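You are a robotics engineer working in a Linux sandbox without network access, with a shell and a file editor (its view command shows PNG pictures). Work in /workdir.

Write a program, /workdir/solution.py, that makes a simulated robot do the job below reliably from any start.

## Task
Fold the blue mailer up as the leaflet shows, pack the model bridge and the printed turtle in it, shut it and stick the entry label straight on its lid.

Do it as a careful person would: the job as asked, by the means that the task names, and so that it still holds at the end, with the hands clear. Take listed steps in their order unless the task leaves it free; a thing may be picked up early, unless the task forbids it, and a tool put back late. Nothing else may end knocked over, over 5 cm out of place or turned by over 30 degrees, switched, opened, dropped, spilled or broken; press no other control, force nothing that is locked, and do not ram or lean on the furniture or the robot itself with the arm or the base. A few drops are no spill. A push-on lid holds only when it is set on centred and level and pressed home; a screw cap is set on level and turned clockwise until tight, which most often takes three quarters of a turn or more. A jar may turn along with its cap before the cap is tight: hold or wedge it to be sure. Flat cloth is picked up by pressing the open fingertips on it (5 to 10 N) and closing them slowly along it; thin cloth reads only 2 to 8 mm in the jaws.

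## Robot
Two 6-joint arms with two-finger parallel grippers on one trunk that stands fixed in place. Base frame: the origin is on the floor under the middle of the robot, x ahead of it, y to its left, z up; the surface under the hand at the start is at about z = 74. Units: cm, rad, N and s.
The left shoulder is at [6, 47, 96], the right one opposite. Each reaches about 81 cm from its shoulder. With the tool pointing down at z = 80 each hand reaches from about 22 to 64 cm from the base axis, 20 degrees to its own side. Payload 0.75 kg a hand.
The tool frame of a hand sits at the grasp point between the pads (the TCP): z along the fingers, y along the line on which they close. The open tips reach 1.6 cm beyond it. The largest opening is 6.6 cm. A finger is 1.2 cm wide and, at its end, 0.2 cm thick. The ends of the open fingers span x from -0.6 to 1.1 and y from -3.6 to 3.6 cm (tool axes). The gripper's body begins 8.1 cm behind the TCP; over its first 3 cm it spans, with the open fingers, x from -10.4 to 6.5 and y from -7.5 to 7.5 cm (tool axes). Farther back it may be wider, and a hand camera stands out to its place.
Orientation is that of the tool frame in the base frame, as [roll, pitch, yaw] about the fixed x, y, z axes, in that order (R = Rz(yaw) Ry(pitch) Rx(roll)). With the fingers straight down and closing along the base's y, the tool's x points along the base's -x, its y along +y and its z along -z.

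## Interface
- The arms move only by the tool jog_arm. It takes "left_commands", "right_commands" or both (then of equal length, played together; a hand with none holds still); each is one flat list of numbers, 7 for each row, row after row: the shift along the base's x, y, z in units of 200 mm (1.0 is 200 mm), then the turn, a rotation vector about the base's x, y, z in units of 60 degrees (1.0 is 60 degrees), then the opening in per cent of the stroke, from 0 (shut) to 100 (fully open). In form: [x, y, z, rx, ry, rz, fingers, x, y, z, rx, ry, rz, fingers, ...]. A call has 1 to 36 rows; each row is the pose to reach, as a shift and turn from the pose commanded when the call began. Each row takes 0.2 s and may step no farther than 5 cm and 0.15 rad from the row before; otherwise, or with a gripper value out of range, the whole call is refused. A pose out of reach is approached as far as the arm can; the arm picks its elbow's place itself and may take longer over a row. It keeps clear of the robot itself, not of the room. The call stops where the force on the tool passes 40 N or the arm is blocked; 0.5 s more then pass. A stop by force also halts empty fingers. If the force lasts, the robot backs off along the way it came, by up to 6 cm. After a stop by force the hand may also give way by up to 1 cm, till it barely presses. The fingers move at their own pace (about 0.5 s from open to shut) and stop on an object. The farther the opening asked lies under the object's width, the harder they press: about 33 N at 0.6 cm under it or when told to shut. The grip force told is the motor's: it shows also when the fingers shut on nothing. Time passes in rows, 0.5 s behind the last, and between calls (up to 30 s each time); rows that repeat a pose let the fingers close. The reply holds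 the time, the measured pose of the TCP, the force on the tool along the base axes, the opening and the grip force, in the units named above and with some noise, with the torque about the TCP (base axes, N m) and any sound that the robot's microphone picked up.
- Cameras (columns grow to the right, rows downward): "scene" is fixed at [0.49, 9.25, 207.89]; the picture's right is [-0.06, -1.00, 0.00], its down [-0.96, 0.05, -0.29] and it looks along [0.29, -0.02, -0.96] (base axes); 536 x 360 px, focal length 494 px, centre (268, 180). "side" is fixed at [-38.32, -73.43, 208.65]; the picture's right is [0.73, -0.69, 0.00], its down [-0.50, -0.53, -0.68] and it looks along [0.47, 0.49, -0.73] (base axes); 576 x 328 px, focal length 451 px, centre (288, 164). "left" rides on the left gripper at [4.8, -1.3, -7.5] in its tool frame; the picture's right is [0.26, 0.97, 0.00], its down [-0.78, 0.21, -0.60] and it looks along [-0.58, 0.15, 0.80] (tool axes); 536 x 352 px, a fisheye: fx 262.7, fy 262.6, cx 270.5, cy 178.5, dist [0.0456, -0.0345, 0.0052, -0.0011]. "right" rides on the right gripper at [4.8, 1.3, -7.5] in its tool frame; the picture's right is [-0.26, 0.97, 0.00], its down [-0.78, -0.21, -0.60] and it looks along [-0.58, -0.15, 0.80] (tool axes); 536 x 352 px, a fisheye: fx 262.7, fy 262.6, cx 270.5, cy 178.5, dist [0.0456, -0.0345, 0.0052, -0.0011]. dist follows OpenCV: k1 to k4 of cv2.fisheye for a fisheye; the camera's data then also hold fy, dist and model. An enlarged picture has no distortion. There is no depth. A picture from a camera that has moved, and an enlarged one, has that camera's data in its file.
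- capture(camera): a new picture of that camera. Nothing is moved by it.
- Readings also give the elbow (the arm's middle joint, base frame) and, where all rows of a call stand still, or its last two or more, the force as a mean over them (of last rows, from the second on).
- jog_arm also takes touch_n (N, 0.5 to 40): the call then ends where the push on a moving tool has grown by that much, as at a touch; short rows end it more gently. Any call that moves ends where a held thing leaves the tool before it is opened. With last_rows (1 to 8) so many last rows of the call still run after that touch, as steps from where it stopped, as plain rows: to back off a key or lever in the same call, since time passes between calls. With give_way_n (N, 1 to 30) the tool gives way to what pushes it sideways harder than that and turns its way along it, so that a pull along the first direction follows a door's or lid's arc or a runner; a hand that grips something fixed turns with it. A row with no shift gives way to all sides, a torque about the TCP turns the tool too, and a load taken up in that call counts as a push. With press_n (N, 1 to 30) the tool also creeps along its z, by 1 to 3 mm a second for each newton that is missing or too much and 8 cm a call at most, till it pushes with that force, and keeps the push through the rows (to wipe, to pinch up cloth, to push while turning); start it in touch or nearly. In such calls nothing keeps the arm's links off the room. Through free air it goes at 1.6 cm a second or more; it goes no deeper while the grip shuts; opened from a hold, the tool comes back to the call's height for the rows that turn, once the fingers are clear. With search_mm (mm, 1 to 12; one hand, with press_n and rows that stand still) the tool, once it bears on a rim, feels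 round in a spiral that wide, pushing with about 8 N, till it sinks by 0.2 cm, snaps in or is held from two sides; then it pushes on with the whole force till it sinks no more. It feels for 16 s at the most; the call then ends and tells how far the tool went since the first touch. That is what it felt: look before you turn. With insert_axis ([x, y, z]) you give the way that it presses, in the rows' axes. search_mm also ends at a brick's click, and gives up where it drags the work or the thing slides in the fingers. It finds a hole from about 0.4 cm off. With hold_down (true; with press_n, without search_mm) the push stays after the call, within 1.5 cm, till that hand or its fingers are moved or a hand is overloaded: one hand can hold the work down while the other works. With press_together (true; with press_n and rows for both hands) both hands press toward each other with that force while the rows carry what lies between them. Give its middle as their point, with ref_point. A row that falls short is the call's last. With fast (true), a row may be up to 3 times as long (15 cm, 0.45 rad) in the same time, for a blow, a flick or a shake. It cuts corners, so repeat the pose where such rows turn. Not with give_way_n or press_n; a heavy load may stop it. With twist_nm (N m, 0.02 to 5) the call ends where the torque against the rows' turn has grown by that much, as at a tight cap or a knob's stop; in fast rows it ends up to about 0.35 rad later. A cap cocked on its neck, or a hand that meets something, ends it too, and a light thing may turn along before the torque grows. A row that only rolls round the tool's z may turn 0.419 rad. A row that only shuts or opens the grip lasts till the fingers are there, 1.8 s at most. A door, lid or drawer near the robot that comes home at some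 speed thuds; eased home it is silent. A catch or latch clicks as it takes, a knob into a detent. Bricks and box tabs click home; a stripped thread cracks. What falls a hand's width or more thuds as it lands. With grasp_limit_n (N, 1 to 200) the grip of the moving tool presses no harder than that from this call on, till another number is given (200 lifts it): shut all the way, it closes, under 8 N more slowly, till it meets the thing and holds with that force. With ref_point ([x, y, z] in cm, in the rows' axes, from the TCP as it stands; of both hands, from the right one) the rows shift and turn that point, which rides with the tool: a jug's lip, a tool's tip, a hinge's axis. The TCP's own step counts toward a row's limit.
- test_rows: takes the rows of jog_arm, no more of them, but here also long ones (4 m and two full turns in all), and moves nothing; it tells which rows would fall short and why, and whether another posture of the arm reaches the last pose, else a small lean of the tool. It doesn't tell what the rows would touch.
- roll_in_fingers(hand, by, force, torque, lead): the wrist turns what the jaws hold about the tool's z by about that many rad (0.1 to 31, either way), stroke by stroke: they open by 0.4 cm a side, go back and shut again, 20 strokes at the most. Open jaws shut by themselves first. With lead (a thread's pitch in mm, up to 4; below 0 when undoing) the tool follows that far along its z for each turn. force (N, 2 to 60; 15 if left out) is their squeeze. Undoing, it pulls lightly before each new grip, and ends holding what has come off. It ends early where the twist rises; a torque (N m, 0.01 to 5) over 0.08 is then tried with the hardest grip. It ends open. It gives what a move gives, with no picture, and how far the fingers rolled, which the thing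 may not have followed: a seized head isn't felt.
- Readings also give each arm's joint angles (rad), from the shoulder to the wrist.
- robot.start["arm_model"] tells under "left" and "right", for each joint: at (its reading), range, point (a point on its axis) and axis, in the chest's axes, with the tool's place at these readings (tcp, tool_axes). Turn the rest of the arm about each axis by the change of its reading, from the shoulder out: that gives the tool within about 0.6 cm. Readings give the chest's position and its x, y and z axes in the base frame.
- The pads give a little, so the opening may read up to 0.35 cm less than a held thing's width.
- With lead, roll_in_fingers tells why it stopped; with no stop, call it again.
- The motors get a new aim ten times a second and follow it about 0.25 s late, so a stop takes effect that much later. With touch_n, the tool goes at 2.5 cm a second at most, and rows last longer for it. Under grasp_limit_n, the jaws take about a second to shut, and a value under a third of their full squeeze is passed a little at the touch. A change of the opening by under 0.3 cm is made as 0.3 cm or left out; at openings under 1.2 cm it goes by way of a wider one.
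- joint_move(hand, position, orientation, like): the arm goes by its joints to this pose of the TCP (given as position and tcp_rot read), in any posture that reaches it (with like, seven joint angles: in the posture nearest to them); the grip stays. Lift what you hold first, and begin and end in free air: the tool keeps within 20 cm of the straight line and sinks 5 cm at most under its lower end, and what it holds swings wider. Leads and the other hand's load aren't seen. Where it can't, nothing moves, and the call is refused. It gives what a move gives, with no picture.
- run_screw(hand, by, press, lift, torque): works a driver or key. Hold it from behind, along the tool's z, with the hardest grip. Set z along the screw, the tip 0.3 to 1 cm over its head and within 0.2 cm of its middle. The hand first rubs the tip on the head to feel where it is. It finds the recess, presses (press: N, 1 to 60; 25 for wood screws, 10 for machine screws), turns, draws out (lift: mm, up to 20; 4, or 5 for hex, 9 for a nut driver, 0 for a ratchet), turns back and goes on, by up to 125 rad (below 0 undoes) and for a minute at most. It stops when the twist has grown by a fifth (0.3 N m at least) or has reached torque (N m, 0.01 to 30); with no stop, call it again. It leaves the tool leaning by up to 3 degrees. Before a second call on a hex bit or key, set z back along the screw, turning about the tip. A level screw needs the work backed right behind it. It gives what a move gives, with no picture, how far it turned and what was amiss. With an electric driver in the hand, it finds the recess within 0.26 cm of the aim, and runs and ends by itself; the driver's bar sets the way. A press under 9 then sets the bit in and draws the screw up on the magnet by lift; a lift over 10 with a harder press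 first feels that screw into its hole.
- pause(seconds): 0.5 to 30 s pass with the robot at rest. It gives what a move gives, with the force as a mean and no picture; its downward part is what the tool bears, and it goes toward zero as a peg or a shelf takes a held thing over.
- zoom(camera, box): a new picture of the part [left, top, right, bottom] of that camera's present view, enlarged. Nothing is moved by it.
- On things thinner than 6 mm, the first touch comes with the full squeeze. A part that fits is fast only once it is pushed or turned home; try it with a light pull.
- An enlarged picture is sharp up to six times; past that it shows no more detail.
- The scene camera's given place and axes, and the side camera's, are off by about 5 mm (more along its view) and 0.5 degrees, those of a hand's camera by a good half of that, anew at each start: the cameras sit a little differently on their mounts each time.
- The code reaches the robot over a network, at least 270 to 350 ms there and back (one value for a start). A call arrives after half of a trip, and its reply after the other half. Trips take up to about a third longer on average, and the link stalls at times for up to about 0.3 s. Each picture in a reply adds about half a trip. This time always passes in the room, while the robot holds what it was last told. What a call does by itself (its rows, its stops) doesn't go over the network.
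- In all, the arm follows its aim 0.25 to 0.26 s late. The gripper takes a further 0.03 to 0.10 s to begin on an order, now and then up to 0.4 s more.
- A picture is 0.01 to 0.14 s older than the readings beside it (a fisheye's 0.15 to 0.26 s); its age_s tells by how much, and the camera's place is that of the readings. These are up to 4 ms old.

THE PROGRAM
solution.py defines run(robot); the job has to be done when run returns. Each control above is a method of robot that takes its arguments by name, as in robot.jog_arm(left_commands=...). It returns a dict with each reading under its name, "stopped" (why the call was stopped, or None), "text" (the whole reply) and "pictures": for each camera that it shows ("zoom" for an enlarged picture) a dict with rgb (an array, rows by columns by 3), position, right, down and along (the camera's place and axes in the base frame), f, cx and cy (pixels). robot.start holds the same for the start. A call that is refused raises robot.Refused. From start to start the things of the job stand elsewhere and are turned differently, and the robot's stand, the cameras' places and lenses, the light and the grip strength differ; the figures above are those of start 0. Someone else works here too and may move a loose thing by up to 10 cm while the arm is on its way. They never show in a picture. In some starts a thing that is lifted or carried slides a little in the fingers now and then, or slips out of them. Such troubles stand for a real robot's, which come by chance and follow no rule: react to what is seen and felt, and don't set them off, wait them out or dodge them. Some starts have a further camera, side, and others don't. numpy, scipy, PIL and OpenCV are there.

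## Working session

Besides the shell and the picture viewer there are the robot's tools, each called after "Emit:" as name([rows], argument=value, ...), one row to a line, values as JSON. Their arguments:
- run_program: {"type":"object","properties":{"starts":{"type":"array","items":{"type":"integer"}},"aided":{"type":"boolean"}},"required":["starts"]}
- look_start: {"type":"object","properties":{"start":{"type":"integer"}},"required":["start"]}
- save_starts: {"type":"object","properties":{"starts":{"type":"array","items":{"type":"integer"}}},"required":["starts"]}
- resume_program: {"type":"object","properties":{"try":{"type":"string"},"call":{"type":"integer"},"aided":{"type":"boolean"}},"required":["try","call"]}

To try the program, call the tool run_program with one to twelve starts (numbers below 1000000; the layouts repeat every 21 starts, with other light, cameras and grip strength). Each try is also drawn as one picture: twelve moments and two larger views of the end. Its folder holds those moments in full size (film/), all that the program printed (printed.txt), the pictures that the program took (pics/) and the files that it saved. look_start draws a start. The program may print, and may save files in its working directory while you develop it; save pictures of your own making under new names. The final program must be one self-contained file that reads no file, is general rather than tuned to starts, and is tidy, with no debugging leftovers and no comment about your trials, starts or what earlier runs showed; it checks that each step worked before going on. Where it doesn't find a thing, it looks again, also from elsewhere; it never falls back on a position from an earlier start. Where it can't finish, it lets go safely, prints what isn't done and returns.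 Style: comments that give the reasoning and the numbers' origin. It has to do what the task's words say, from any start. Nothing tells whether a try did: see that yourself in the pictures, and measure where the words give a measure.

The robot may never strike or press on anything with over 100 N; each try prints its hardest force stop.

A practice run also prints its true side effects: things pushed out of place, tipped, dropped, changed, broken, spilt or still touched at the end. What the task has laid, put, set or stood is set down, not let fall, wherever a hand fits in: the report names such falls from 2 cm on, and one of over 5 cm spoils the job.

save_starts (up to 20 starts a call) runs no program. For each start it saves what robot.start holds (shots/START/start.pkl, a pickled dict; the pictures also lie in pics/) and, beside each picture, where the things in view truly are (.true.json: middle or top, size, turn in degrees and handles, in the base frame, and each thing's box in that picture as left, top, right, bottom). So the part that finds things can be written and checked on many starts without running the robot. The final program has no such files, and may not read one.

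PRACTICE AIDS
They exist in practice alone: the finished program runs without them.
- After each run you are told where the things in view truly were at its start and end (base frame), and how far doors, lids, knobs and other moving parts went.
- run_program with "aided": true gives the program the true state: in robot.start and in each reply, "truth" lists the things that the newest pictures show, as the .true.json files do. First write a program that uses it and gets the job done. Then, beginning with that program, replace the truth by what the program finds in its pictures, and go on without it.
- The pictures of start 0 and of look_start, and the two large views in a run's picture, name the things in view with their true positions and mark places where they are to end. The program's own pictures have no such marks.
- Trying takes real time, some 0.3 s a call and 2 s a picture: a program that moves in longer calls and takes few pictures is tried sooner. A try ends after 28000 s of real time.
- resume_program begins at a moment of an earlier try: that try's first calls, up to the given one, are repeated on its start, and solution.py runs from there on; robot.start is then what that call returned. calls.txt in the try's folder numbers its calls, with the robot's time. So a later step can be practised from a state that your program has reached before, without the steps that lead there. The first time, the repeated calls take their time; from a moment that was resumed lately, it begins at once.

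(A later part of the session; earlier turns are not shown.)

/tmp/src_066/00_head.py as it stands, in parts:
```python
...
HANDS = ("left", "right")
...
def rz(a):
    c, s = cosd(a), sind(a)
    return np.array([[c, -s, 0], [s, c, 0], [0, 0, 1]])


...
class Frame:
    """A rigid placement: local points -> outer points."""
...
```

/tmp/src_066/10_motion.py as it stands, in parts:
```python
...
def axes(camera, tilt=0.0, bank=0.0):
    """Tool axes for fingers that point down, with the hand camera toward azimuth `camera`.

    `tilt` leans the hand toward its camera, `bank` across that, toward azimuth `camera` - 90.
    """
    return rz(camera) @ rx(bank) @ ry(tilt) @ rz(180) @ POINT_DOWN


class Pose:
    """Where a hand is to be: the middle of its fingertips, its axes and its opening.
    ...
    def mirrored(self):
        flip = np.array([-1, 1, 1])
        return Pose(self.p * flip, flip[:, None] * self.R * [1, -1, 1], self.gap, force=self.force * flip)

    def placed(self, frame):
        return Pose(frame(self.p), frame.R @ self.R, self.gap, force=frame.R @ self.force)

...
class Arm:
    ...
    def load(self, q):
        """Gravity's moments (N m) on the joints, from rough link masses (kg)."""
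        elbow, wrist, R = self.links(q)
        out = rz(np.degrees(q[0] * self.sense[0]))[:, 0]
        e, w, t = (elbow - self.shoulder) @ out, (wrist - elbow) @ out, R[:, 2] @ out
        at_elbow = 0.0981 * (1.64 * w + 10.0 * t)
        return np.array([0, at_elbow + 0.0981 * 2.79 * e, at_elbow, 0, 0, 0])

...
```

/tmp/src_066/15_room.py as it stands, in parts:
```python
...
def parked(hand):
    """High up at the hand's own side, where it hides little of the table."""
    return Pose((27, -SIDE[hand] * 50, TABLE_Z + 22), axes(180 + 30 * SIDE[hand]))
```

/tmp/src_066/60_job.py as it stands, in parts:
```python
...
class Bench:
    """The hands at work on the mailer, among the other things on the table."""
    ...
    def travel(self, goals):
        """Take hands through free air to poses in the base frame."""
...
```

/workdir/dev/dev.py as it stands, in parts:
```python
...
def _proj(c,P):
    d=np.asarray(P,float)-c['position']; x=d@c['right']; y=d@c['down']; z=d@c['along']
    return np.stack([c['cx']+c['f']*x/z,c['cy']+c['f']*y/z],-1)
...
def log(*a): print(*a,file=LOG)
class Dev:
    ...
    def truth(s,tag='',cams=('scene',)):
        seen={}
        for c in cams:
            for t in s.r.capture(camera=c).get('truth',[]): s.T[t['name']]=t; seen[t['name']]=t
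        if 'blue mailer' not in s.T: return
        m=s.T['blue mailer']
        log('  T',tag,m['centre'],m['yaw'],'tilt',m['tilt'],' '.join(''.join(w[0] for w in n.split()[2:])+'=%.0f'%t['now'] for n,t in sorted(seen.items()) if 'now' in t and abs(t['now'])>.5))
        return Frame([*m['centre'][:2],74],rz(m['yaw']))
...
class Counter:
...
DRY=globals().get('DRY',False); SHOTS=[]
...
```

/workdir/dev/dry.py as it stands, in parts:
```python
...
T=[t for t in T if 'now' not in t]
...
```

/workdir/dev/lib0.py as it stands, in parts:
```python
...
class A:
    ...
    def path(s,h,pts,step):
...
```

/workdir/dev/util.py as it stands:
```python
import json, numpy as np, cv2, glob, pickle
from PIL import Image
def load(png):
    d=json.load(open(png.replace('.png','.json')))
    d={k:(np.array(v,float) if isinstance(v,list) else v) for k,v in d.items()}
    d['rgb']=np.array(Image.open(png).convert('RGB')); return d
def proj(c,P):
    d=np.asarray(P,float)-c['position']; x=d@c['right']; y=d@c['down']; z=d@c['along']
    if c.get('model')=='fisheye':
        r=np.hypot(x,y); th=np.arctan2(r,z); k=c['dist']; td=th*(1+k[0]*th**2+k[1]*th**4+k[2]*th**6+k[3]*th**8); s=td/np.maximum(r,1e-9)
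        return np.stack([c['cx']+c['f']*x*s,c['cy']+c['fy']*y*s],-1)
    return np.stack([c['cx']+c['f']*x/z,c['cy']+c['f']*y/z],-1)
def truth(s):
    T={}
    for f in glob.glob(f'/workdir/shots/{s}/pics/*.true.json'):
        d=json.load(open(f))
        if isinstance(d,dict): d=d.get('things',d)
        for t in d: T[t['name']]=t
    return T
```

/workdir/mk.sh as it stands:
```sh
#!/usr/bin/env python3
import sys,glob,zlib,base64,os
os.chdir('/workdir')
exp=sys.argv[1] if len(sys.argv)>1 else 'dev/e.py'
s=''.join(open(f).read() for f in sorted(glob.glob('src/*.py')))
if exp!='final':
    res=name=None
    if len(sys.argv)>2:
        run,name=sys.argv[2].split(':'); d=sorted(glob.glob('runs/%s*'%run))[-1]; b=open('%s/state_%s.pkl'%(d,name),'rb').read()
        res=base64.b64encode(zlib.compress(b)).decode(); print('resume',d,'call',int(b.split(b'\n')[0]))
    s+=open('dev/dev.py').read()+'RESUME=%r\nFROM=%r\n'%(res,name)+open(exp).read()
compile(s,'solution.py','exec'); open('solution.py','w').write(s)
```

View /tmp/a.png

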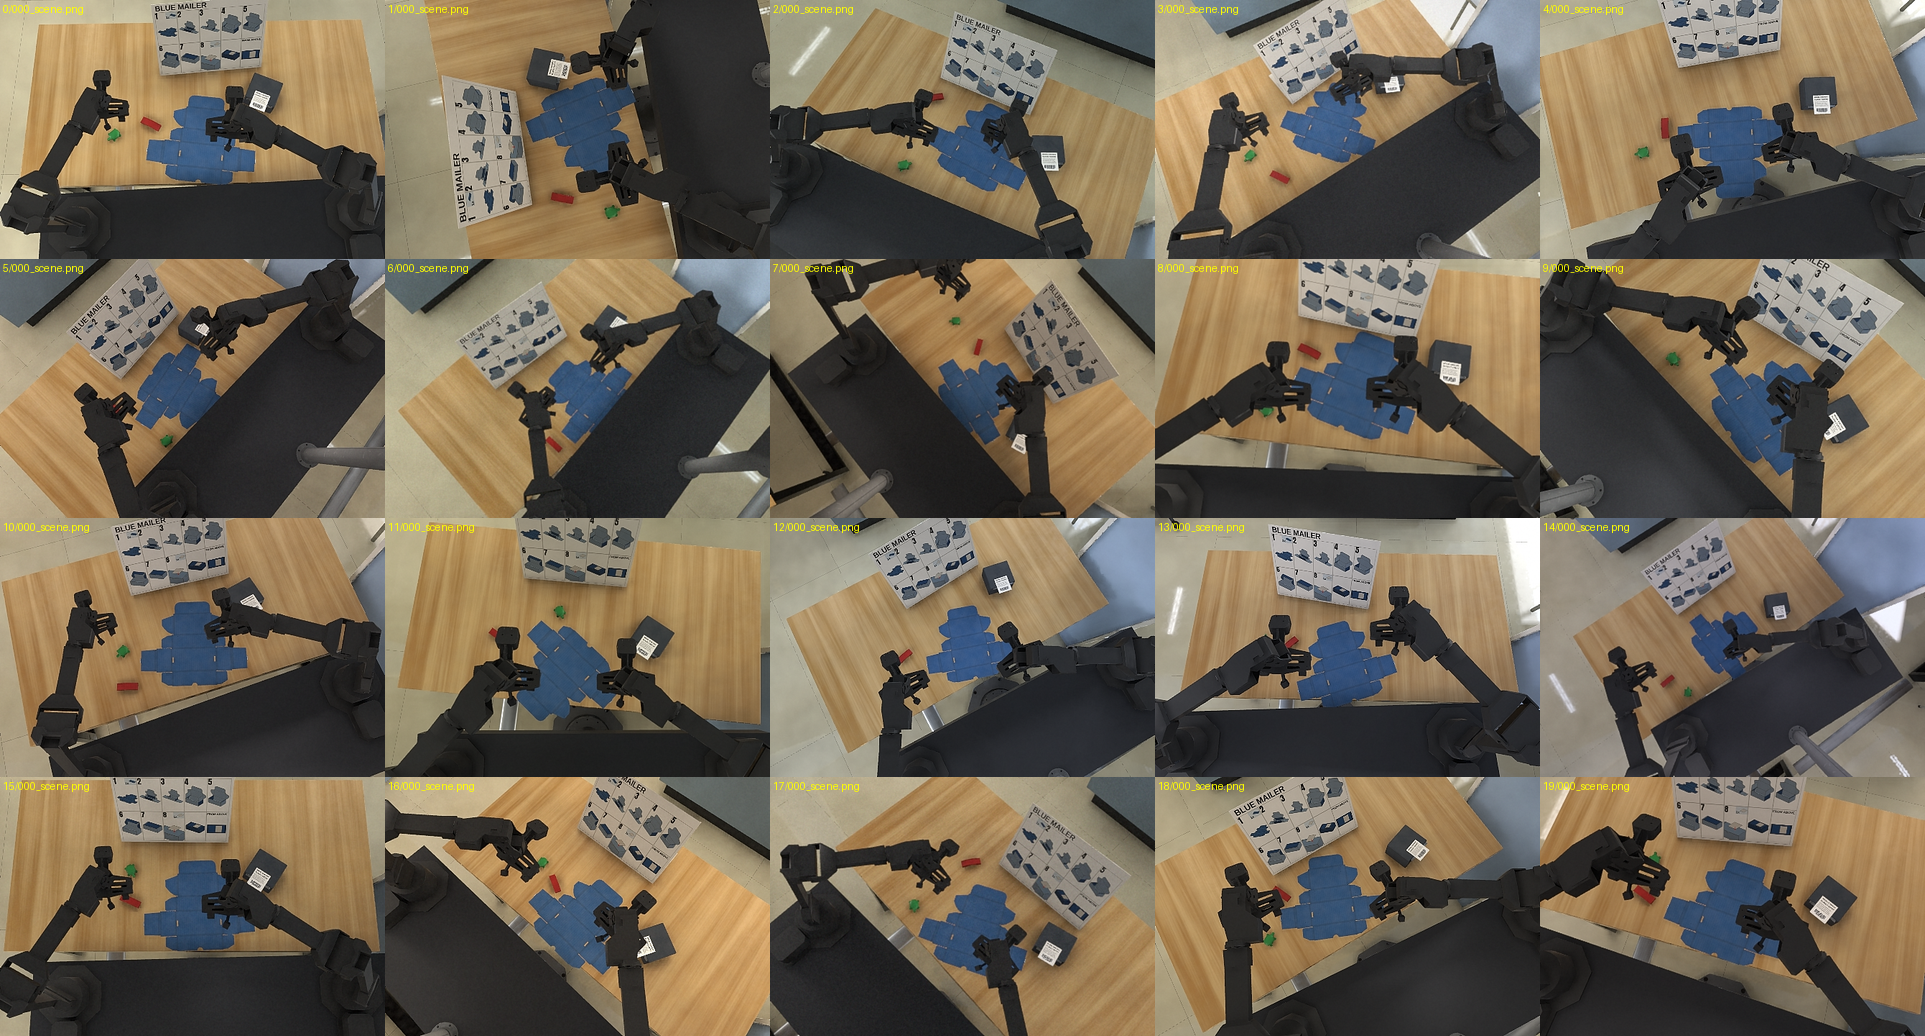

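Emit:
save_starts(starts=[20,21,22,23,24,25,26,27,28,29,30,31,32,33,34,35,36,37,38,39])

```text
shots/20: start.pkl, pics/000_scene.true.json, pics/000_right.true.json, pics/000_left.true.json, pics/000_side.true.json
shots/21: start.pkl, pics/000_scene.true.json, pics/000_right.true.json, pics/000_left.true.json, pics/000_side.true.json
shots/22: start.pkl, pics/000_scene.true.json, pics/000_right.true.json, pics/000_left.true.json, pics/000_side.true.json
shots/23: start.pkl, pics/000_scene.true.json, pics/000_right.true.json, pics/000_left.true.json, pics/000_side.true.json
shots/24: start.pkl, pics/000_scene.true.json, pics/000_right.true.json, pics/000_left.true.json, pics/000_side.true.json
shots/25: start.pkl, pics/000_scene.true.json, pics/000_right.true.json, pics/000_left.true.json, pics/000_side.true.json
shots/26: start.pkl, pics/000_scene.true.json, pics/000_right.true.json, pics/000_left.true.json, pics/000_side.true.json
shots/27: start.pkl, pics/000_scene.true.json, pics/000_right.true.json, pics/000_left.true.json, pics/000_side.true.json
shots/28: start.pkl, pics/000_scene.true.json, pics/000_right.true.json, pics/000_left.true.json, pics/000_side.true.json
shots/29: start.pkl, pics/000_scene.true.json, pics/000_right.true.json, pics/000_left.true.json, pics/000_side.true.json
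shots/30: start.pkl, pics/000_scene.true.json, pics/000_right.true.json, pics/000_left.true.json, pics/000_side.true.json
shots/31: start.pkl, pics/000_scene.true.json, pics/000_right.true.json, pics/000_left.true.json, pics/000_side.true.json
shots/32: start.pkl, pics/000_scene.true.json, pics/000_right.true.json, pics/000_left.true.json, pics/000_side.true.json
shots/33: start.pkl, pics/000_scene.true.json, pics/000_right.true.json, pics/000_left.true.json, pics/000_side.true.json
shots/34: start.pkl, pics/000_scene.true.json, pics/000_right.true.json, pics/000_left.true.json, pics/000_side.true.json
shots/35: start.pkl, pics/000_scene.true.json, pics/000_right.true.json, pics/000_left.true.json, pics/000_side.true.json
shots/36: start.pkl, pics/000_scene.true.json, pics/000_right.true.json, pics/000_left.true.json, pics/000_side.true.json
shots/37: start.pkl, pics/000_scene.true.json, pics/000_right.true.json, pics/000_left.true.json, pics/000_side.true.json
shots/38: start.pkl, pics/000_scene.true.json, pics/000_right.true.json, pics/000_left.true.json, pics/000_side.true.json
shots/39: start.pkl, pics/000_scene.true.json, pics/000_right.true.json, pics/000_left.true.json, pics/000_side.true.json
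```

```bash
cd /workdir && python3 - <<'E'
import pickle,numpy as np,sys
sys.path.insert(0,'dev'); import util
np.set_printoptions(suppress=True,precision=2,linewidth=200)
rows=[]
for s in range(40):
    S=pickle.load(open(f'shots/{s}/start.pkl','rb')); T=util.truth(s)
    if s in(20,21,22,33): print(s,np.round(S['pictures']['scene']['position']),*[(T[n]['centre'][:2],T[n]['yaw']) if n in T else None for n in('entry label','blue mailer','model bridge','printed turtle')])
    for cn in('scene','left','right'):
        c=S['pictures'][cn]; f=c['rgb'].reshape(-1,3).astype(float); b=(f[:,2]-f[:,0])/(f.sum(1)+30)
        if c.get('model') not in(None,'fisheye') or c['rgb'].shape[1]!=536: print(s,cn,c.get('model'),c['rgb'].shape)
        if (b>.14).sum()<1500: continue
        w=np.median(f[(b<-.1)&(f.sum(1)>200)],0); bl=np.median(f[b>.14],0); dk=np.median(f[(abs(b)<.1)&(f.max(1)<80)],0)
        m=lambda x:(x[2]-x[0])/(x.sum()+30)
        rows.append([cn=='scene',*w,m(w),*bl,m(bl),*dk,m(dk)])
R=np.array(rows)
for k in(1,0):
    print(np.percentile(R[R[:,0]==k][:,1:],[0,10,50,90,100],axis=0))
E
```

```text
20 [  6.   8. 212.] ([48.5, -33.5], -55.0) ([32.6, -7.4], -93.0) ([28.2, 28.3], 95.0) ([58.2, 18.2], 46.0)
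21 [ 15.  35. 172.] ([48.7, -19.2], -116.0) ([30.5, 4.3], -100.0) ([44.1, 23.2], -120.0) ([40.2, 38.0], 129.0)
22 [ 16.  28. 171.] ([49.6, -11.8], -110.0) ([43.6, 2.9], 15.0) ([54.3, 33.3], -18.0) ([37.1, 40.2], -168.0)
33 [ 10.  30. 207.] ([61.0, -20.6], -99.0) ([38.9, 7.0], -106.0) ([53.2, 34.7], 105.0) ([43.7, 44.1], 39.0)
[[126.   103.    67.    -0.21  39.    60.    85.     0.18  27.    28.    28.    -0.04]
 [154.7  122.5   79.9   -0.2   47.    70.    96.9    0.19  34.    34.    34.    -0.02]
 [166.   133.5   87.    -0.18  51.    77.   110.     0.22  39.    39.5   40.     0.01]
 [187.5  151.2  102.1   -0.16  61.1   89.1  129.2    0.25  46.    45.1   47.     0.03]
 [202.   159.   120.    -0.15  64.    93.   148.     0.25  46.    47.    51.     0.04]]
[[127.   100.    66.    -0.21  39.    59.    87.     0.17  28.    25.    22.    -0.08]
 [149.9  121.    80.    -0.2   47.9   74.   103.9    0.19  31.    30.    28.9   -0.05]
 [170.5  137.    91.    -0.19  57.    83.   118.5    0.22  39.    36.5   34.5   -0.03]
 [206.   168.1  113.1   -0.15  69.   103.   148.     0.25  48.1   46.    45.2    0.01]
 [253.   217.   158.    -0.13 104.   153.   220.     0.27  70.    69.    69.     0.03]]
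```

```bash
cd /workdir && cp dev/e.py dev/e_label.py && cat > dev/e.py <<'E'
LOOKS=[Pose(p[:3],axes(*p[3:])) for p in [(11,0,17,0,0,0),(10,6,12,40,5,25),(17,0,12,0,25,0),(16,-4,12,-20,30,20),(6,-2,12,0,-12,15),(7,-8,14,-50,0,0),(3,-9,15,-90,0,0),(11,-8,12,-90,0,-32),(7,-6,12,-115,-15,-20)]]
def run(robot):
    robot=Counter(robot); job=Bench(robot); d=Dev(job.rig); out={'start':{k:v for k,v in robot.start.items() if k!='pictures'},'pics':[]}
    job.travel({h:parked(h) for h in HANDS})
    def shot(tag,cam,box):
        r=robot.zoom(camera=cam,box=box); out['pics'].append((tag,cam,{k:v for k,v in r.items()})); return r
    r=shot('full','scene',[0,0,536,360]); T={t['name']:t for t in r['truth']}; c=d.cams['scene']
    m=T['blue mailer']; F=Frame([*m['centre'][:2],74],rz(m['yaw'])); mid=F((0,5,0))
    def at(tag,P,size):
        u,v=_proj(c,P); hh=size/2*c['f']/((np.array(P)-c['position'])@c['along']); shot(tag,'scene',[int(max(0,u-hh*1.49)),int(max(0,v-hh)),int(min(536,u+hh*1.49)),int(min(360,v+hh))])
    at('blank',mid,50)
    for n in('model bridge','printed turtle','entry label'):
        if n in T: at(n,T[n]['centre'],16)
    at('leaf',(68,-3,80),30)
    G=Frame(np.clip(mid,(33,-8,0),(40,8,99)),rz(-90))
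    for h in HANDS:
        for i,p in enumerate(LOOKS):
            try: job.travel({h:(p if h=='right' else p.mirrored()).placed(G)})
            except Trouble as e: log(h,i,e); continue
            shot(i,h,[0,0,536,352])
        job.travel({h:parked(h)})
    if not DRY: pickle.dump(out,open('data.pkl','wb'))
E
./mk.sh dev/e.py && for s in 12 9 5; do OMP_NUM_THREADS=1 python3 dev/dry.py $s; cat /tmp/dry/log.txt; done
```

```text
dry ok 68 s
dry ok 69 s
dry ok 69 s
```

Emit:
run_program(starts=[1,3,4,5,6,7,8,9,11,12,14,19], aided=true)

```text
start 1: the program ran to its end; ended at 81 s after 43 calls; force stops 0; side effects: none; picture: runs/068_start1/film.png
truly, at the start (base frame, cm): blue mailer middle [43.6, 2.9, 74.1], turned 15.0 degrees; model bridge middle [54.3, 33.3, 74.9], turned -18.0 degrees; blue mailer inside top [43.5, 3.3, 74.3], turned 15.0 degrees; printed turtle middle [37.1, 40.2, 74.8], turned -168.0 degrees; entry label middle [49.6, -11.8, 81.5], turned -110.0 degrees; blue mailer left front ear middle [35.3, -6.8, 74.1], turned to -0.0 degrees (shut 90.0, open 0.0); blue mailer left outer wall middle [32.3, 0.0, 74.1], turned to -0.0 degrees (shut 90.0, open 0.0); blue mailer left wall top middle [29.2, -0.8, 74.1], turned to -0.0 degrees (shut 90.0, open 0.0); blue mailer tuck flap middle [38.1, 24.1, 74.1], turned to -0.0 degrees (shut 90.0, open 0.0); blue mailer left inner wall middle [26.2, -1.6, 74.1], turned to -0.0 degrees (shut 90.0, open 0.0); blue mailer front wall middle [45.5, -4.3, 74.1], turned to 0.0 degrees (shut 90.0, open 0.0); blue mailer left back ear middle [31.6, 7.4, 74.1], turned to 0.0 degrees (shut 90.0, open 0.0); blue mailer lid middle [39.9, 17.3, 74.1], turned to -0.0 degrees (shut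 90.0, open 0.0); blue mailer left lid wing middle [30.5, 14.8, 74.1], turned to 0.0 degrees (shut 90.0, open 0.0); blue mailer back wall middle [41.7, 10.2, 74.1], turned to -0.0 degrees (shut 90.0, open 0.0); blue mailer right lid wing middle [49.3, 19.7, 74.1], turned to 0.0 degrees (shut 90.0, open 0.0)
truly, at the end (base frame, cm): blue mailer middle [43.6, 2.9, 74.1], turned 15.0 degrees; model bridge middle [54.3, 33.3, 74.9], turned -18.0 degrees; blue mailer inside top [43.5, 3.3, 74.3], turned 15.0 degrees; printed turtle middle [37.1, 40.2, 74.8], turned -168.0 degrees; entry label middle [49.6, -11.8, 81.5], turned -110.0 degrees; blue mailer tuck flap middle [38.1, 24.1, 74.1], turned to -0.0 degrees (shut 90.0, open 0.0); blue mailer lid middle [39.9, 17.3, 74.1], turned to -0.0 degrees (shut 90.0, open 0.0); blue mailer left lid wing middle [30.5, 14.8, 74.1], turned to 0.0 degrees (shut 90.0, open 0.0); blue mailer right lid wing middle [49.3, 19.7, 74.1], turned to 0.0 degrees (shut 90.0, open 0.0)
truly, parts that move: blue mailer left front ear turns from 90 (shut) to 0 (open) degrees: -0 at the start, -0 to -0 on the way, -0 at the end; blue mailer left outer wall turns from 90 (shut) to 0 (open) degrees: -0 at the start, -0 to -0 on the way, -0 at the end; blue mailer left wall top turns from 90 (shut) to 0 (open) degrees: -0 at the start, -0 to -0 on the way, -0 at the end; blue mailer tuck flap turns from 90 (shut) to 0 (open) degrees: -0 at the start, -0 to -0 on the way, -0 at the end; blue mailer left inner wall turns from 90 (shut) to 0 (open) degrees: -0 at the start, -0 to -0 on the way, -0 at the end; blue mailer front wall turns from 90 (shut) to 0 (open) degrees: 0 at the start, 0 to 0 on the way, 0 at the end; blue mailer left back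 ear turns from 90 (shut) to 0 (open) degrees: 0 at the start, 0 to 0 on the way, 0 at the end; blue mailer lid turns from 90 (shut) to 0 (open) degrees: -0 at the start, -0 to -0 on the way, -0 at the end

start 3: the program ran to its end; ended at 82 s after 45 calls; force stops 0; side effects: none; picture: runs/068_start3/film.png
truly, at the start (base frame, cm): blue mailer middle [35.5, 7.8, 74.1], turned -142.0 degrees; model bridge middle [29.6, 33.8, 74.9], turned -147.0 degrees; blue mailer inside top [35.7, 7.5, 74.3], turned -142.0 degrees; printed turtle middle [44.0, 40.8, 74.8], turned 110.0 degrees; entry label middle [37.4, -26.1, 81.5], turned -115.0 degrees; blue mailer right back ear middle [31.8, -4.5, 74.1], turned to 0.0 degrees (shut 90.0, open 0.0); blue mailer right lid wing middle [37.0, -9.9, 74.1], turned to 0.0 degrees (shut 90.0, open 0.0); blue mailer back wall middle [40.1, 1.9, 74.1], turned to -0.0 degrees (shut 90.0, open 0.0); blue mailer right outer wall middle [26.3, 0.5, 74.1], turned to -0.0 degrees (shut 90.0, open 0.0); blue mailer lid middle [44.7, -3.8, 74.1], turned to -0.0 degrees (shut 90.0, open 0.0); blue mailer right wall top middle [23.8, -1.5, 74.1], turned to -0.0 degrees (shut 90.0, open 0.0); blue mailer left front ear middle [39.1, 20.1, 74.1], turned to -0.0 degrees (shut 90.0, open 0.0); blue mailer right inner wall middle [21.4, -3.4, 74.1], turned to -0.0 degrees (shut 90.0, open 0.0); blue mailer tuck flap middle [49.0, -9.3, 74.1], turned to -0.0 degrees (shut 90.0, open 0.0); blue mailer left inner wall middle [49.5, 19.0, 74.1], turned to -0.0 degrees (shut 90.0, open 0.0); blue mailer right front ear middle [22.7, 7.0, 74.1], turned to -0.0 degrees (shut 90.0, open 0.0)
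truly, at the end (base frame, cm): blue mailer middle [35.5, 7.8, 74.1], turned -142.0 degrees; model bridge middle [29.6, 33.8, 74.9], turned -147.0 degrees; blue mailer inside top [35.7, 7.5, 74.3], turned -142.0 degrees; printed turtle middle [44.0, 40.8, 74.8], turned 110.0 degrees; entry label middle [37.4, -26.1, 81.5], turned -115.0 degrees; label feeder middle [41.7, -28.2, 77.7], turned -115.0 degrees; blue mailer left front ear middle [39.1, 20.1, 74.1], turned to -0.0 degrees (shut 90.0, open 0.0); blue mailer front wall middle [30.8, 13.6, 74.1], turned to 0.0 degrees (shut 90.0, open 0.0); blue mailer left inner wall middle [49.5, 19.0, 74.1], turned to -0.0 degrees (shut 90.0, open 0.0); blue mailer left wall top middle [47.1, 17.0, 74.1], turned to -0.0 degrees (shut 90.0, open 0.0)
truly, parts that move: blue mailer right back ear turns from 90 (shut) to 0 (open) degrees: 0 at the start, 0 to 0 on the way, 0 at the end; blue mailer right lid wing turns from 90 (shut) to 0 (open) degrees: 0 at the start, 0 to 0 on the way, 0 at the end; blue mailer back wall turns from 90 (shut) to 0 (open) degrees: -0 at the start, -0 to -0 on the way, -0 at the end; blue mailer right outer wall turns from 90 (shut) to 0 (open) degrees: -0 at the start, -0 to -0 on the way, -0 at the end; blue mailer lid turns from 90 (shut) to 0 (open) degrees: -0 at the start, -0 to -0 on the way, -0 at the end; blue mailer right wall top turns from 90 (shut) to 0 (open) degrees: -0 at the start, -0 to -0 on the way, -0 at the end; blue mailer left front ear turns from 90 (shut) to 0 (open) degrees: -0 at the start, -0 to -0 on the way, -0 at the end; blue mailer right inner wall turns from 90 (shut) to 0 (open) degrees: -0 at the start, -0 to -0 on the way, -0 at the end

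start 4: the program ran to its end; ended at 81 s after 45 calls; force stops 0; side effects: none; picture: runs/068_start4/film.png
truly, at the start (base frame, cm): blue mailer middle [45.4, 3.9, 74.1], turned 81.0 degrees; model bridge middle [53.3, 28.5, 74.9], turned 171.0 degrees; blue mailer inside top [45.1, 4.0, 74.3], turned 81.0 degrees; printed turtle middle [45.9, 39.2, 74.8], turned 91.0 degrees; entry label middle [47.4, -31.0, 81.5], turned -101.0 degrees; blue mailer left back ear middle [36.5, -5.3, 74.1], turned to 0.0 degrees (shut 90.0, open 0.0); blue mailer left lid wing middle [29.3, -3.3, 74.1], turned to 0.0 degrees (shut 90.0, open 0.0); blue mailer left wall top middle [43.1, -10.8, 74.1], turned to -0.0 degrees (shut 90.0, open 0.0); blue mailer left inner wall middle [42.6, -13.8, 74.1], turned to -0.0 degrees (shut 90.0, open 0.0); blue mailer left outer wall middle [43.6, -7.6, 74.1], turned to -0.0 degrees (shut 90.0, open 0.0); blue mailer back wall middle [38.0, 5.1, 74.1], turned to -0.0 degrees (shut 90.0, open 0.0); blue mailer lid middle [30.8, 6.3, 74.1], turned to -0.0 degrees (shut 90.0, open 0.0); blue mailer left front ear middle [51.0, -7.6, 74.1], turned to -0.0 degrees (shut 90.0, open 0.0); blue mailer right lid wing middle [32.4, 15.9, 74.1], turned to 0.0 degrees (shut 90.0, open 0.0); blue mailer tuck flap middle [23.9, 7.4, 74.1], turned to -0.0 degrees (shut 90.0, open 0.0); blue mailer right back ear middle [39.9, 15.5, 74.1], turned to 0.0 degrees (shut 90.0, open 0.0)
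truly, at the end (base frame, cm): blue mailer middle [45.4, 3.9, 74.1], turned 81.0 degrees; model bridge middle [53.3, 28.5, 74.9], turned 171.0 degrees; blue mailer inside top [45.1, 4.0, 74.3], turned 81.0 degrees; printed turtle middle [45.9, 39.2, 74.8], turned 91.0 degrees; entry label middle [47.4, -31.0, 81.5], turned -101.0 degrees; label feeder middle [52.1, -31.9, 77.7], turned -101.0 degrees; blue mailer right lid wing middle [32.4, 15.9, 74.1], turned to 0.0 degrees (shut 90.0, open 0.0); blue mailer right inner wall middle [48.3, 21.7, 74.1], turned to -0.0 degrees (shut 90.0, open 0.0); blue mailer right back ear middle [39.9, 15.5, 74.1], turned to 0.0 degrees (shut 90.0, open 0.0); blue mailer right wall top middle [47.8, 18.6, 74.1], turned to -0.0 degrees (shut 90.0, open 0.0)
truly, parts that move: blue mailer left back ear turns from 90 (shut) to 0 (open) degrees: 0 at the start, 0 to 0 on the way, 0 at the end; blue mailer left lid wing turns from 90 (shut) to 0 (open) degrees: 0 at the start, 0 to 0 on the way, 0 at the end; blue mailer left wall top turns from 90 (shut) to 0 (open) degrees: -0 at the start, -0 to -0 on the way, -0 at the end; blue mailer left inner wall turns from 90 (shut) to 0 (open) degrees: -0 at the start, -0 to -0 on the way, -0 at the end; blue mailer left outer wall turns from 90 (shut) to 0 (open) degrees: -0 at the start, -0 to -0 on the way, -0 at the end; blue mailer back wall turns from 90 (shut) to 0 (open) degrees: -0 at the start, -0 to -0 on the way, -0 at the end; blue mailer lid turns from 90 (shut) to 0 (open) degrees: -0 at the start, -0 to -0 on the way, -0 at the end; blue mailer left front ear turns from 90 (shut) to 0 (open) degrees: -0 at the start, -0 to -0 on the way, -0 at the end

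start 5: the program ran to its end; ended at 105 s after 62 calls; force stops 0; side effects: none; picture: runs/068_start5/film.png
truly, at the start (base frame, cm): blue mailer middle [38.4, 15.2, 74.1], turned 102.0 degrees; model bridge middle [47.6, 39.3, 74.9], turned 4.0 degrees; blue mailer inside top [38.0, 15.1, 74.3], turned 102.0 degrees; printed turtle middle [21.9, 32.7, 74.8], turned -99.0 degrees; entry label middle [43.3, -12.6, 81.5], turned -79.0 degrees; blue mailer left lid wing middle [25.8, 2.6, 74.1], turned to 0.0 degrees (shut 90.0, open 0.0); blue mailer left back ear middle [33.3, 3.4, 74.1], turned to 0.0 degrees (shut 90.0, open 0.0); blue mailer right inner wall middle [34.7, 32.8, 74.1], turned to -0.0 degrees (shut 90.0, open 0.0); blue mailer right wall top middle [35.3, 29.7, 74.1], turned to -0.0 degrees (shut 90.0, open 0.0); blue mailer left wall top middle [41.4, 0.6, 74.1], turned to -0.0 degrees (shut 90.0, open 0.0); blue mailer left outer wall middle [40.7, 3.7, 74.1], turned to -0.0 degrees (shut 90.0, open 0.0); blue mailer left inner wall middle [42.0, -2.4, 74.1], turned to -0.0 degrees (shut 90.0, open 0.0); blue mailer lid middle [23.8, 12.1, 74.1], turned to -0.0 degrees (shut 90.0, open 0.0); blue mailer right outer wall middle [36.0, 26.6, 74.1], turned to -0.0 degrees (shut 90.0, open 0.0); blue mailer back wall middle [31.0, 13.6, 74.1], turned to -0.0 degrees (shut 90.0, open 0.0); blue mailer tuck flap middle [17.0, 10.7, 74.1], turned to -0.0 degrees (shut 90.0, open 0.0)
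truly, at the end (base frame, cm): blue mailer middle [38.4, 15.2, 74.1], turned 102.0 degrees; model bridge middle [47.6, 39.3, 74.9], turned 4.0 degrees; blue mailer inside top [38.0, 15.1, 74.3], turned 102.0 degrees; printed turtle middle [21.9, 32.7, 74.8], turned -99.0 degrees; entry label middle [43.3, -12.6, 81.5], turned -79.0 degrees; blue mailer right inner wall middle [34.7, 32.8, 74.1], turned to -0.0 degrees (shut 90.0, open 0.0); blue mailer right wall top middle [35.3, 29.7, 74.1], turned to -0.0 degrees (shut 90.0, open 0.0); blue mailer right outer wall middle [36.0, 26.6, 74.1], turned to -0.0 degrees (shut 90.0, open 0.0); blue mailer right back ear middle [29.0, 23.9, 74.1], turned to 0.0 degrees (shut 90.0, open 0.0); blue mailer right front ear middle [43.4, 26.9, 74.1], turned to -0.0 degrees (shut 90.0, open 0.0); blue mailer right lid wing middle [21.9, 21.7, 74.1], turned to 0.0 degrees (shut 90.0, open 0.0); blue mailer back wall middle [31.0, 13.6, 74.1], turned to -0.0 degrees (shut 90.0, open 0.0); blue mailer lid middle [23.8, 12.1, 74.1], turned to -0.0 degrees (shut 90.0, open 0.0); blue mailer front wall middle [45.7, 16.7, 74.1], turned to 0.0 degrees (shut 90.0, open 0.0)
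truly, parts that move: blue mailer left lid wing turns from 90 (shut) to 0 (open) degrees: 0 at the start, 0 to 0 on the way, 0 at the end; blue mailer left back ear turns from 90 (shut) to 0 (open) degrees: 0 at the start, 0 to 0 on the way, 0 at the end; blue mailer right inner wall turns from 90 (shut) to 0 (open) degrees: -0 at the start, -0 to -0 on the way, -0 at the end; blue mailer right wall top turns from 90 (shut) to 0 (open) degrees: -0 at the start, -0 to -0 on the way, -0 at the end; blue mailer left wall top turns from 90 (shut) to 0 (open) degrees: -0 at the start, -0 to -0 on the way, -0 at the end; blue mailer left outer wall turns from 90 (shut) to 0 (open) degrees: -0 at the start, -0 to -0 on the way, -0 at the end; blue mailer left inner wall turns from 90 (shut) to 0 (open) degrees: -0 at the start, -0 to -0 on the way, -0 at the end; blue mailer lid turns from 90 (shut) to 0 (open) degrees: -0 at the start, -0 to -0 on the way, -0 at the end

start 6: the program ran to its end; ended at 83 s after 45 calls; force stops 0; side effects: none; picture: runs/068_start6/film.png
truly, at the start (base frame, cm): blue mailer middle [24.8, 0.6, 74.1], turned -90.0 degrees; model bridge middle [27.5, 27.4, 74.9], turned -2.0 degrees; blue mailer inside top [25.2, 0.6, 74.3], turned -90.0 degrees; printed turtle middle [38.5, 21.4, 74.8], turned 166.0 degrees; entry label middle [38.9, -32.6, 81.5], turned -86.0 degrees; blue mailer left inner wall middle [24.7, 18.5, 74.1], turned to -0.0 degrees (shut 90.0, open 0.0); blue mailer left back ear middle [32.1, 11.1, 74.1], turned to 0.0 degrees (shut 90.0, open 0.0); blue mailer left wall top middle [24.7, 15.5, 74.1], turned to -0.0 degrees (shut 90.0, open 0.0); blue mailer left lid wing middle [39.5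, 10.4, 74.1], turned to 0.0 degrees (shut 90.0, open 0.0); blue mailer left outer wall middle [24.7, 12.3, 74.1], turned to -0.0 degrees (shut 90.0, open 0.0); blue mailer right back ear middle [32.2, -9.9, 74.1], turned to 0.0 degrees (shut 90.0, open 0.0); blue mailer right outer wall middle [24.8, -11.1, 74.1], turned to -0.0 degrees (shut 90.0, open 0.0); blue mailer back wall middle [32.3, 0.6, 74.1], turned to -0.0 degrees (shut 90.0, open 0.0); blue mailer left front ear middle [17.4, 11.0, 74.1], turned to -0.0 degrees (shut 90.0, open 0.0); blue mailer right wall top middle [24.9, -14.3, 74.1], turned to -0.0 degrees (shut 90.0, open 0.0); blue mailer lid middle [39.6, 0.7, 74.1], turned to -0.0 degrees (shut 90.0, open 0.0)
truly, at the end (base frame, cm): blue mailer middle [24.8, 0.6, 74.1], turned -90.0 degrees; model bridge middle [27.5, 27.4, 74.9], turned -2.0 degrees; blue mailer inside top [25.2, 0.6, 74.3], turned -90.0 degrees; printed turtle middle [38.5, 21.4, 74.8], turned 166.0 degrees; entry label middle [38.9, -32.6, 81.5], turned -86.0 degrees; label feeder middle [43.7, -32.2, 77.7], turned -86.0 degrees; blue mailer left inner wall middle [24.7, 18.5, 74.1], turned to -0.0 degrees (shut 90.0, open 0.0); blue mailer right inner wall middle [24.9, -17.4, 74.1], turned to -0.0 degrees (shut 90.0, open 0.0); blue mailer left wall top middle [24.7, 15.5, 74.1], turned to -0.0 degrees (shut 90.0, open 0.0); blue mailer right wall top middle [24.9, -14.3, 74.1], turned to -0.0 degrees (shut 90.0, open 0.0); blue mailer left outer wall middle [24.7, 12.3, 74.1], turned to -0.0 degrees (shut 90.0, open 0.0)
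truly, parts that move: blue mailer left inner wall turns from 90 (shut) to 0 (open) degrees: -0 at the start, -0 to -0 on the way, -0 at the end; blue mailer left back ear turns from 90 (shut) to 0 (open) degrees: 0 at the start, 0 to 0 on the way, 0 at the end; blue mailer left wall top turns from 90 (shut) to 0 (open) degrees: -0 at the start, -0 to -0 on the way, -0 at the end; blue mailer left lid wing turns from 90 (shut) to 0 (open) degrees: 0 at the start, 0 to 0 on the way, 0 at the end; blue mailer left outer wall turns from 90 (shut) to 0 (open) degrees: -0 at the start, -0 to -0 on the way, -0 at the end; blue mailer right back ear turns from 90 (shut) to 0 (open) degrees: 0 at the start, 0 to 0 on the way, 0 at the end; blue mailer right outer wall turns from 90 (shut) to 0 (open) degrees: -0 at the start, -0 to -0 on the way, -0 at the end; blue mailer back wall turns from 90 (shut) to 0 (open) degrees: -0 at the start, -0 to -0 on the way, -0 at the end

start 7: the program ran to its end; ended at 82 s after 45 calls; force stops 0; side effects: none; picture: runs/068_start7/film.png
truly, at the start (base frame, cm): blue mailer middle [26.9, 1.6, 74.1], turned -100.0 degrees; model bridge middle [47.2, 17.5, 74.9], turned -147.0 degrees; blue mailer inside top [27.3, 1.6, 74.3], turned -100.0 degrees; printed turtle middle [47.4, 34.8, 74.8], turned 142.0 degrees; entry label middle [31.0, -26.4, 81.5], turned -70.0 degrees; blue mailer right back ear middle [32.2, -10.0, 74.1], turned to 0.0 degrees (shut 90.0, open 0.0); label feeder middle [35.5, -24.7, 77.7], turned -70.0 degrees; blue mailer right lid wing middle [39.7, -10.6, 74.1], turned to 0.0 degrees (shut 90.0, open 0.0); blue mailer right outer wall middle [24.8, -9.9, 74.1], turned to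 -0.0 degrees (shut 90.0, open 0.0); blue mailer back wall middle [34.3, 0.3, 74.1], turned to -0.0 degrees (shut 90.0, open 0.0); blue mailer right wall top middle [24.2, -13.0, 74.1], turned to -0.0 degrees (shut 90.0, open 0.0); blue mailer lid middle [41.5, -1.0, 74.1], turned to -0.0 degrees (shut 90.0, open 0.0); blue mailer right inner wall middle [23.7, -16.1, 74.1], turned to -0.0 degrees (shut 90.0, open 0.0); blue mailer tuck flap middle [48.3, -2.2, 74.1], turned to -0.0 degrees (shut 90.0, open 0.0); blue mailer right front ear middle [17.8, -7.4, 74.1], turned to -0.0 degrees (shut 90.0, open 0.0); blue mailer left inner wall middle [30.0, 19.3, 74.1], turned to -0.0 degrees (shut 90.0, open 0.0)
truly, at the end (base frame, cm): blue mailer middle [26.9, 1.6, 74.1], turned -100.0 degrees; model bridge middle [47.2, 17.5, 74.9], turned -147.0 degrees; blue mailer inside top [27.3, 1.6, 74.3], turned -100.0 degrees; printed turtle middle [47.4, 34.8, 74.8], turned 142.0 degrees; entry label middle [31.0, -26.4, 81.5], turned -70.0 degrees; label feeder middle [35.5, -24.7, 77.7], turned -70.0 degrees; blue mailer left inner wall middle [30.0, 19.3, 74.1], turned to -0.0 degrees (shut 90.0, open 0.0); blue mailer right inner wall middle [23.7, -16.1, 74.1], turned to -0.0 degrees (shut 90.0, open 0.0); blue mailer left wall top middle [29.5, 16.3, 74.1], turned to -0.0 degrees (shut 90.0, open 0.0); blue mailer right wall top middle [24.2, -13.0, 74.1], turned to -0.0 degrees (shut 90.0, open 0.0); blue mailer left outer wall middle [28.9, 13.1, 74.1], turned to -0.0 degrees (shut 90.0, open 0.0); blue mailer left front ear middle [21.5, 13.2, 74.1], turned to -0.0 degrees (shut 90.0, open 0.0)
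truly, parts that move: blue mailer right back ear turns from 90 (shut) to 0 (open) degrees: 0 at the start, 0 to 0 on the way, 0 at the end; blue mailer right lid wing turns from 90 (shut) to 0 (open) degrees: 0 at the start, 0 to 0 on the way, 0 at the end; blue mailer right outer wall turns from 90 (shut) to 0 (open) degrees: -0 at the start, -0 to -0 on the way, -0 at the end; blue mailer back wall turns from 90 (shut) to 0 (open) degrees: -0 at the start, -0 to -0 on the way, -0 at the end; blue mailer right wall top turns from 90 (shut) to 0 (open) degrees: -0 at the start, -0 to -0 on the way, -0 at the end; blue mailer lid turns from 90 (shut) to 0 (open) degrees: -0 at the start, -0 to -0 on the way, -0 at the end; blue mailer right inner wall turns from 90 (shut) to 0 (open) degrees: -0 at the start, -0 to -0 on the way, -0 at the end; blue mailer tuck flap turns from 90 (shut) to 0 (open) degrees: -0 at the start, -0 to -0 on the way, -0 at the end

start 8: the program ran to its end; ended at 82 s after 45 calls; force stops 0; side effects: none; picture: runs/068_start8/film.png
truly, at the start (base frame, cm): blue mailer middle [40.7, -3.6, 74.1], turned -110.0 degrees; model bridge middle [57.1, 11.9, 74.9], turned 65.0 degrees; blue mailer inside top [41.1, -3.8, 74.3], turned -110.0 degrees; printed turtle middle [36.7, 25.0, 74.8], turned 46.0 degrees; entry label middle [48.6, -34.1, 81.5], turned -99.0 degrees; blue mailer left front ear middle [37.3, 8.7, 74.1], turned to -0.0 degrees (shut 90.0, open 0.0); blue mailer left outer wall middle [44.6, 7.4, 74.1], turned to -0.0 degrees (shut 90.0, open 0.0); blue mailer left wall top middle [45.7, 10.4, 74.1], turned to -0.0 degrees (shut 90.0, open 0.0); blue mailer left inner wall middle [46.8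, 13.3, 74.1], turned to -0.0 degrees (shut 90.0, open 0.0); blue mailer front wall middle [33.6, -1.1, 74.1], turned to 0.0 degrees (shut 90.0, open 0.0); blue mailer right outer wall middle [36.7, -14.6, 74.1], turned to -0.0 degrees (shut 90.0, open 0.0); blue mailer right front ear middle [30.2, -11.0, 74.1], turned to -0.0 degrees (shut 90.0, open 0.0); blue mailer right wall top middle [35.6, -17.6, 74.1], turned to -0.0 degrees (shut 90.0, open 0.0); blue mailer right inner wall middle [34.6, -20.5, 74.1], turned to -0.0 degrees (shut 90.0, open 0.0); blue mailer right back ear middle [44.0, -16.0, 74.1], turned to 0.0 degrees (shut 90.0, open 0.0); blue mailer left back ear middle [51.1, 3.8, 74.1], turned to 0.0 degrees (shut 90.0, open 0.0)
truly, at the end (base frame, cm): blue mailer middle [40.7, -3.6, 74.1], turned -110.0 degrees; model bridge middle [57.1, 11.9, 74.9], turned 65.0 degrees; blue mailer inside top [41.1, -3.8, 74.3], turned -110.0 degrees; printed turtle middle [36.7, 25.0, 74.8], turned 46.0 degrees; entry label middle [48.6, -34.1, 81.5], turned -99.0 degrees; label feeder middle [53.4, -34.8, 77.7], turned -99.0 degrees; blue mailer right inner wall middle [34.6, -20.5, 74.1], turned to -0.0 degrees (shut 90.0, open 0.0); blue mailer right wall top middle [35.6, -17.6, 74.1], turned to -0.0 degrees (shut 90.0, open 0.0); blue mailer right outer wall middle [36.7, -14.6, 74.1], turned to -0.0 degrees (shut 90.0, open 0.0); blue mailer right back ear middle [44.0, -16.0, 74.1], turned to 0.0 degrees (shut 90.0, open 0.0)
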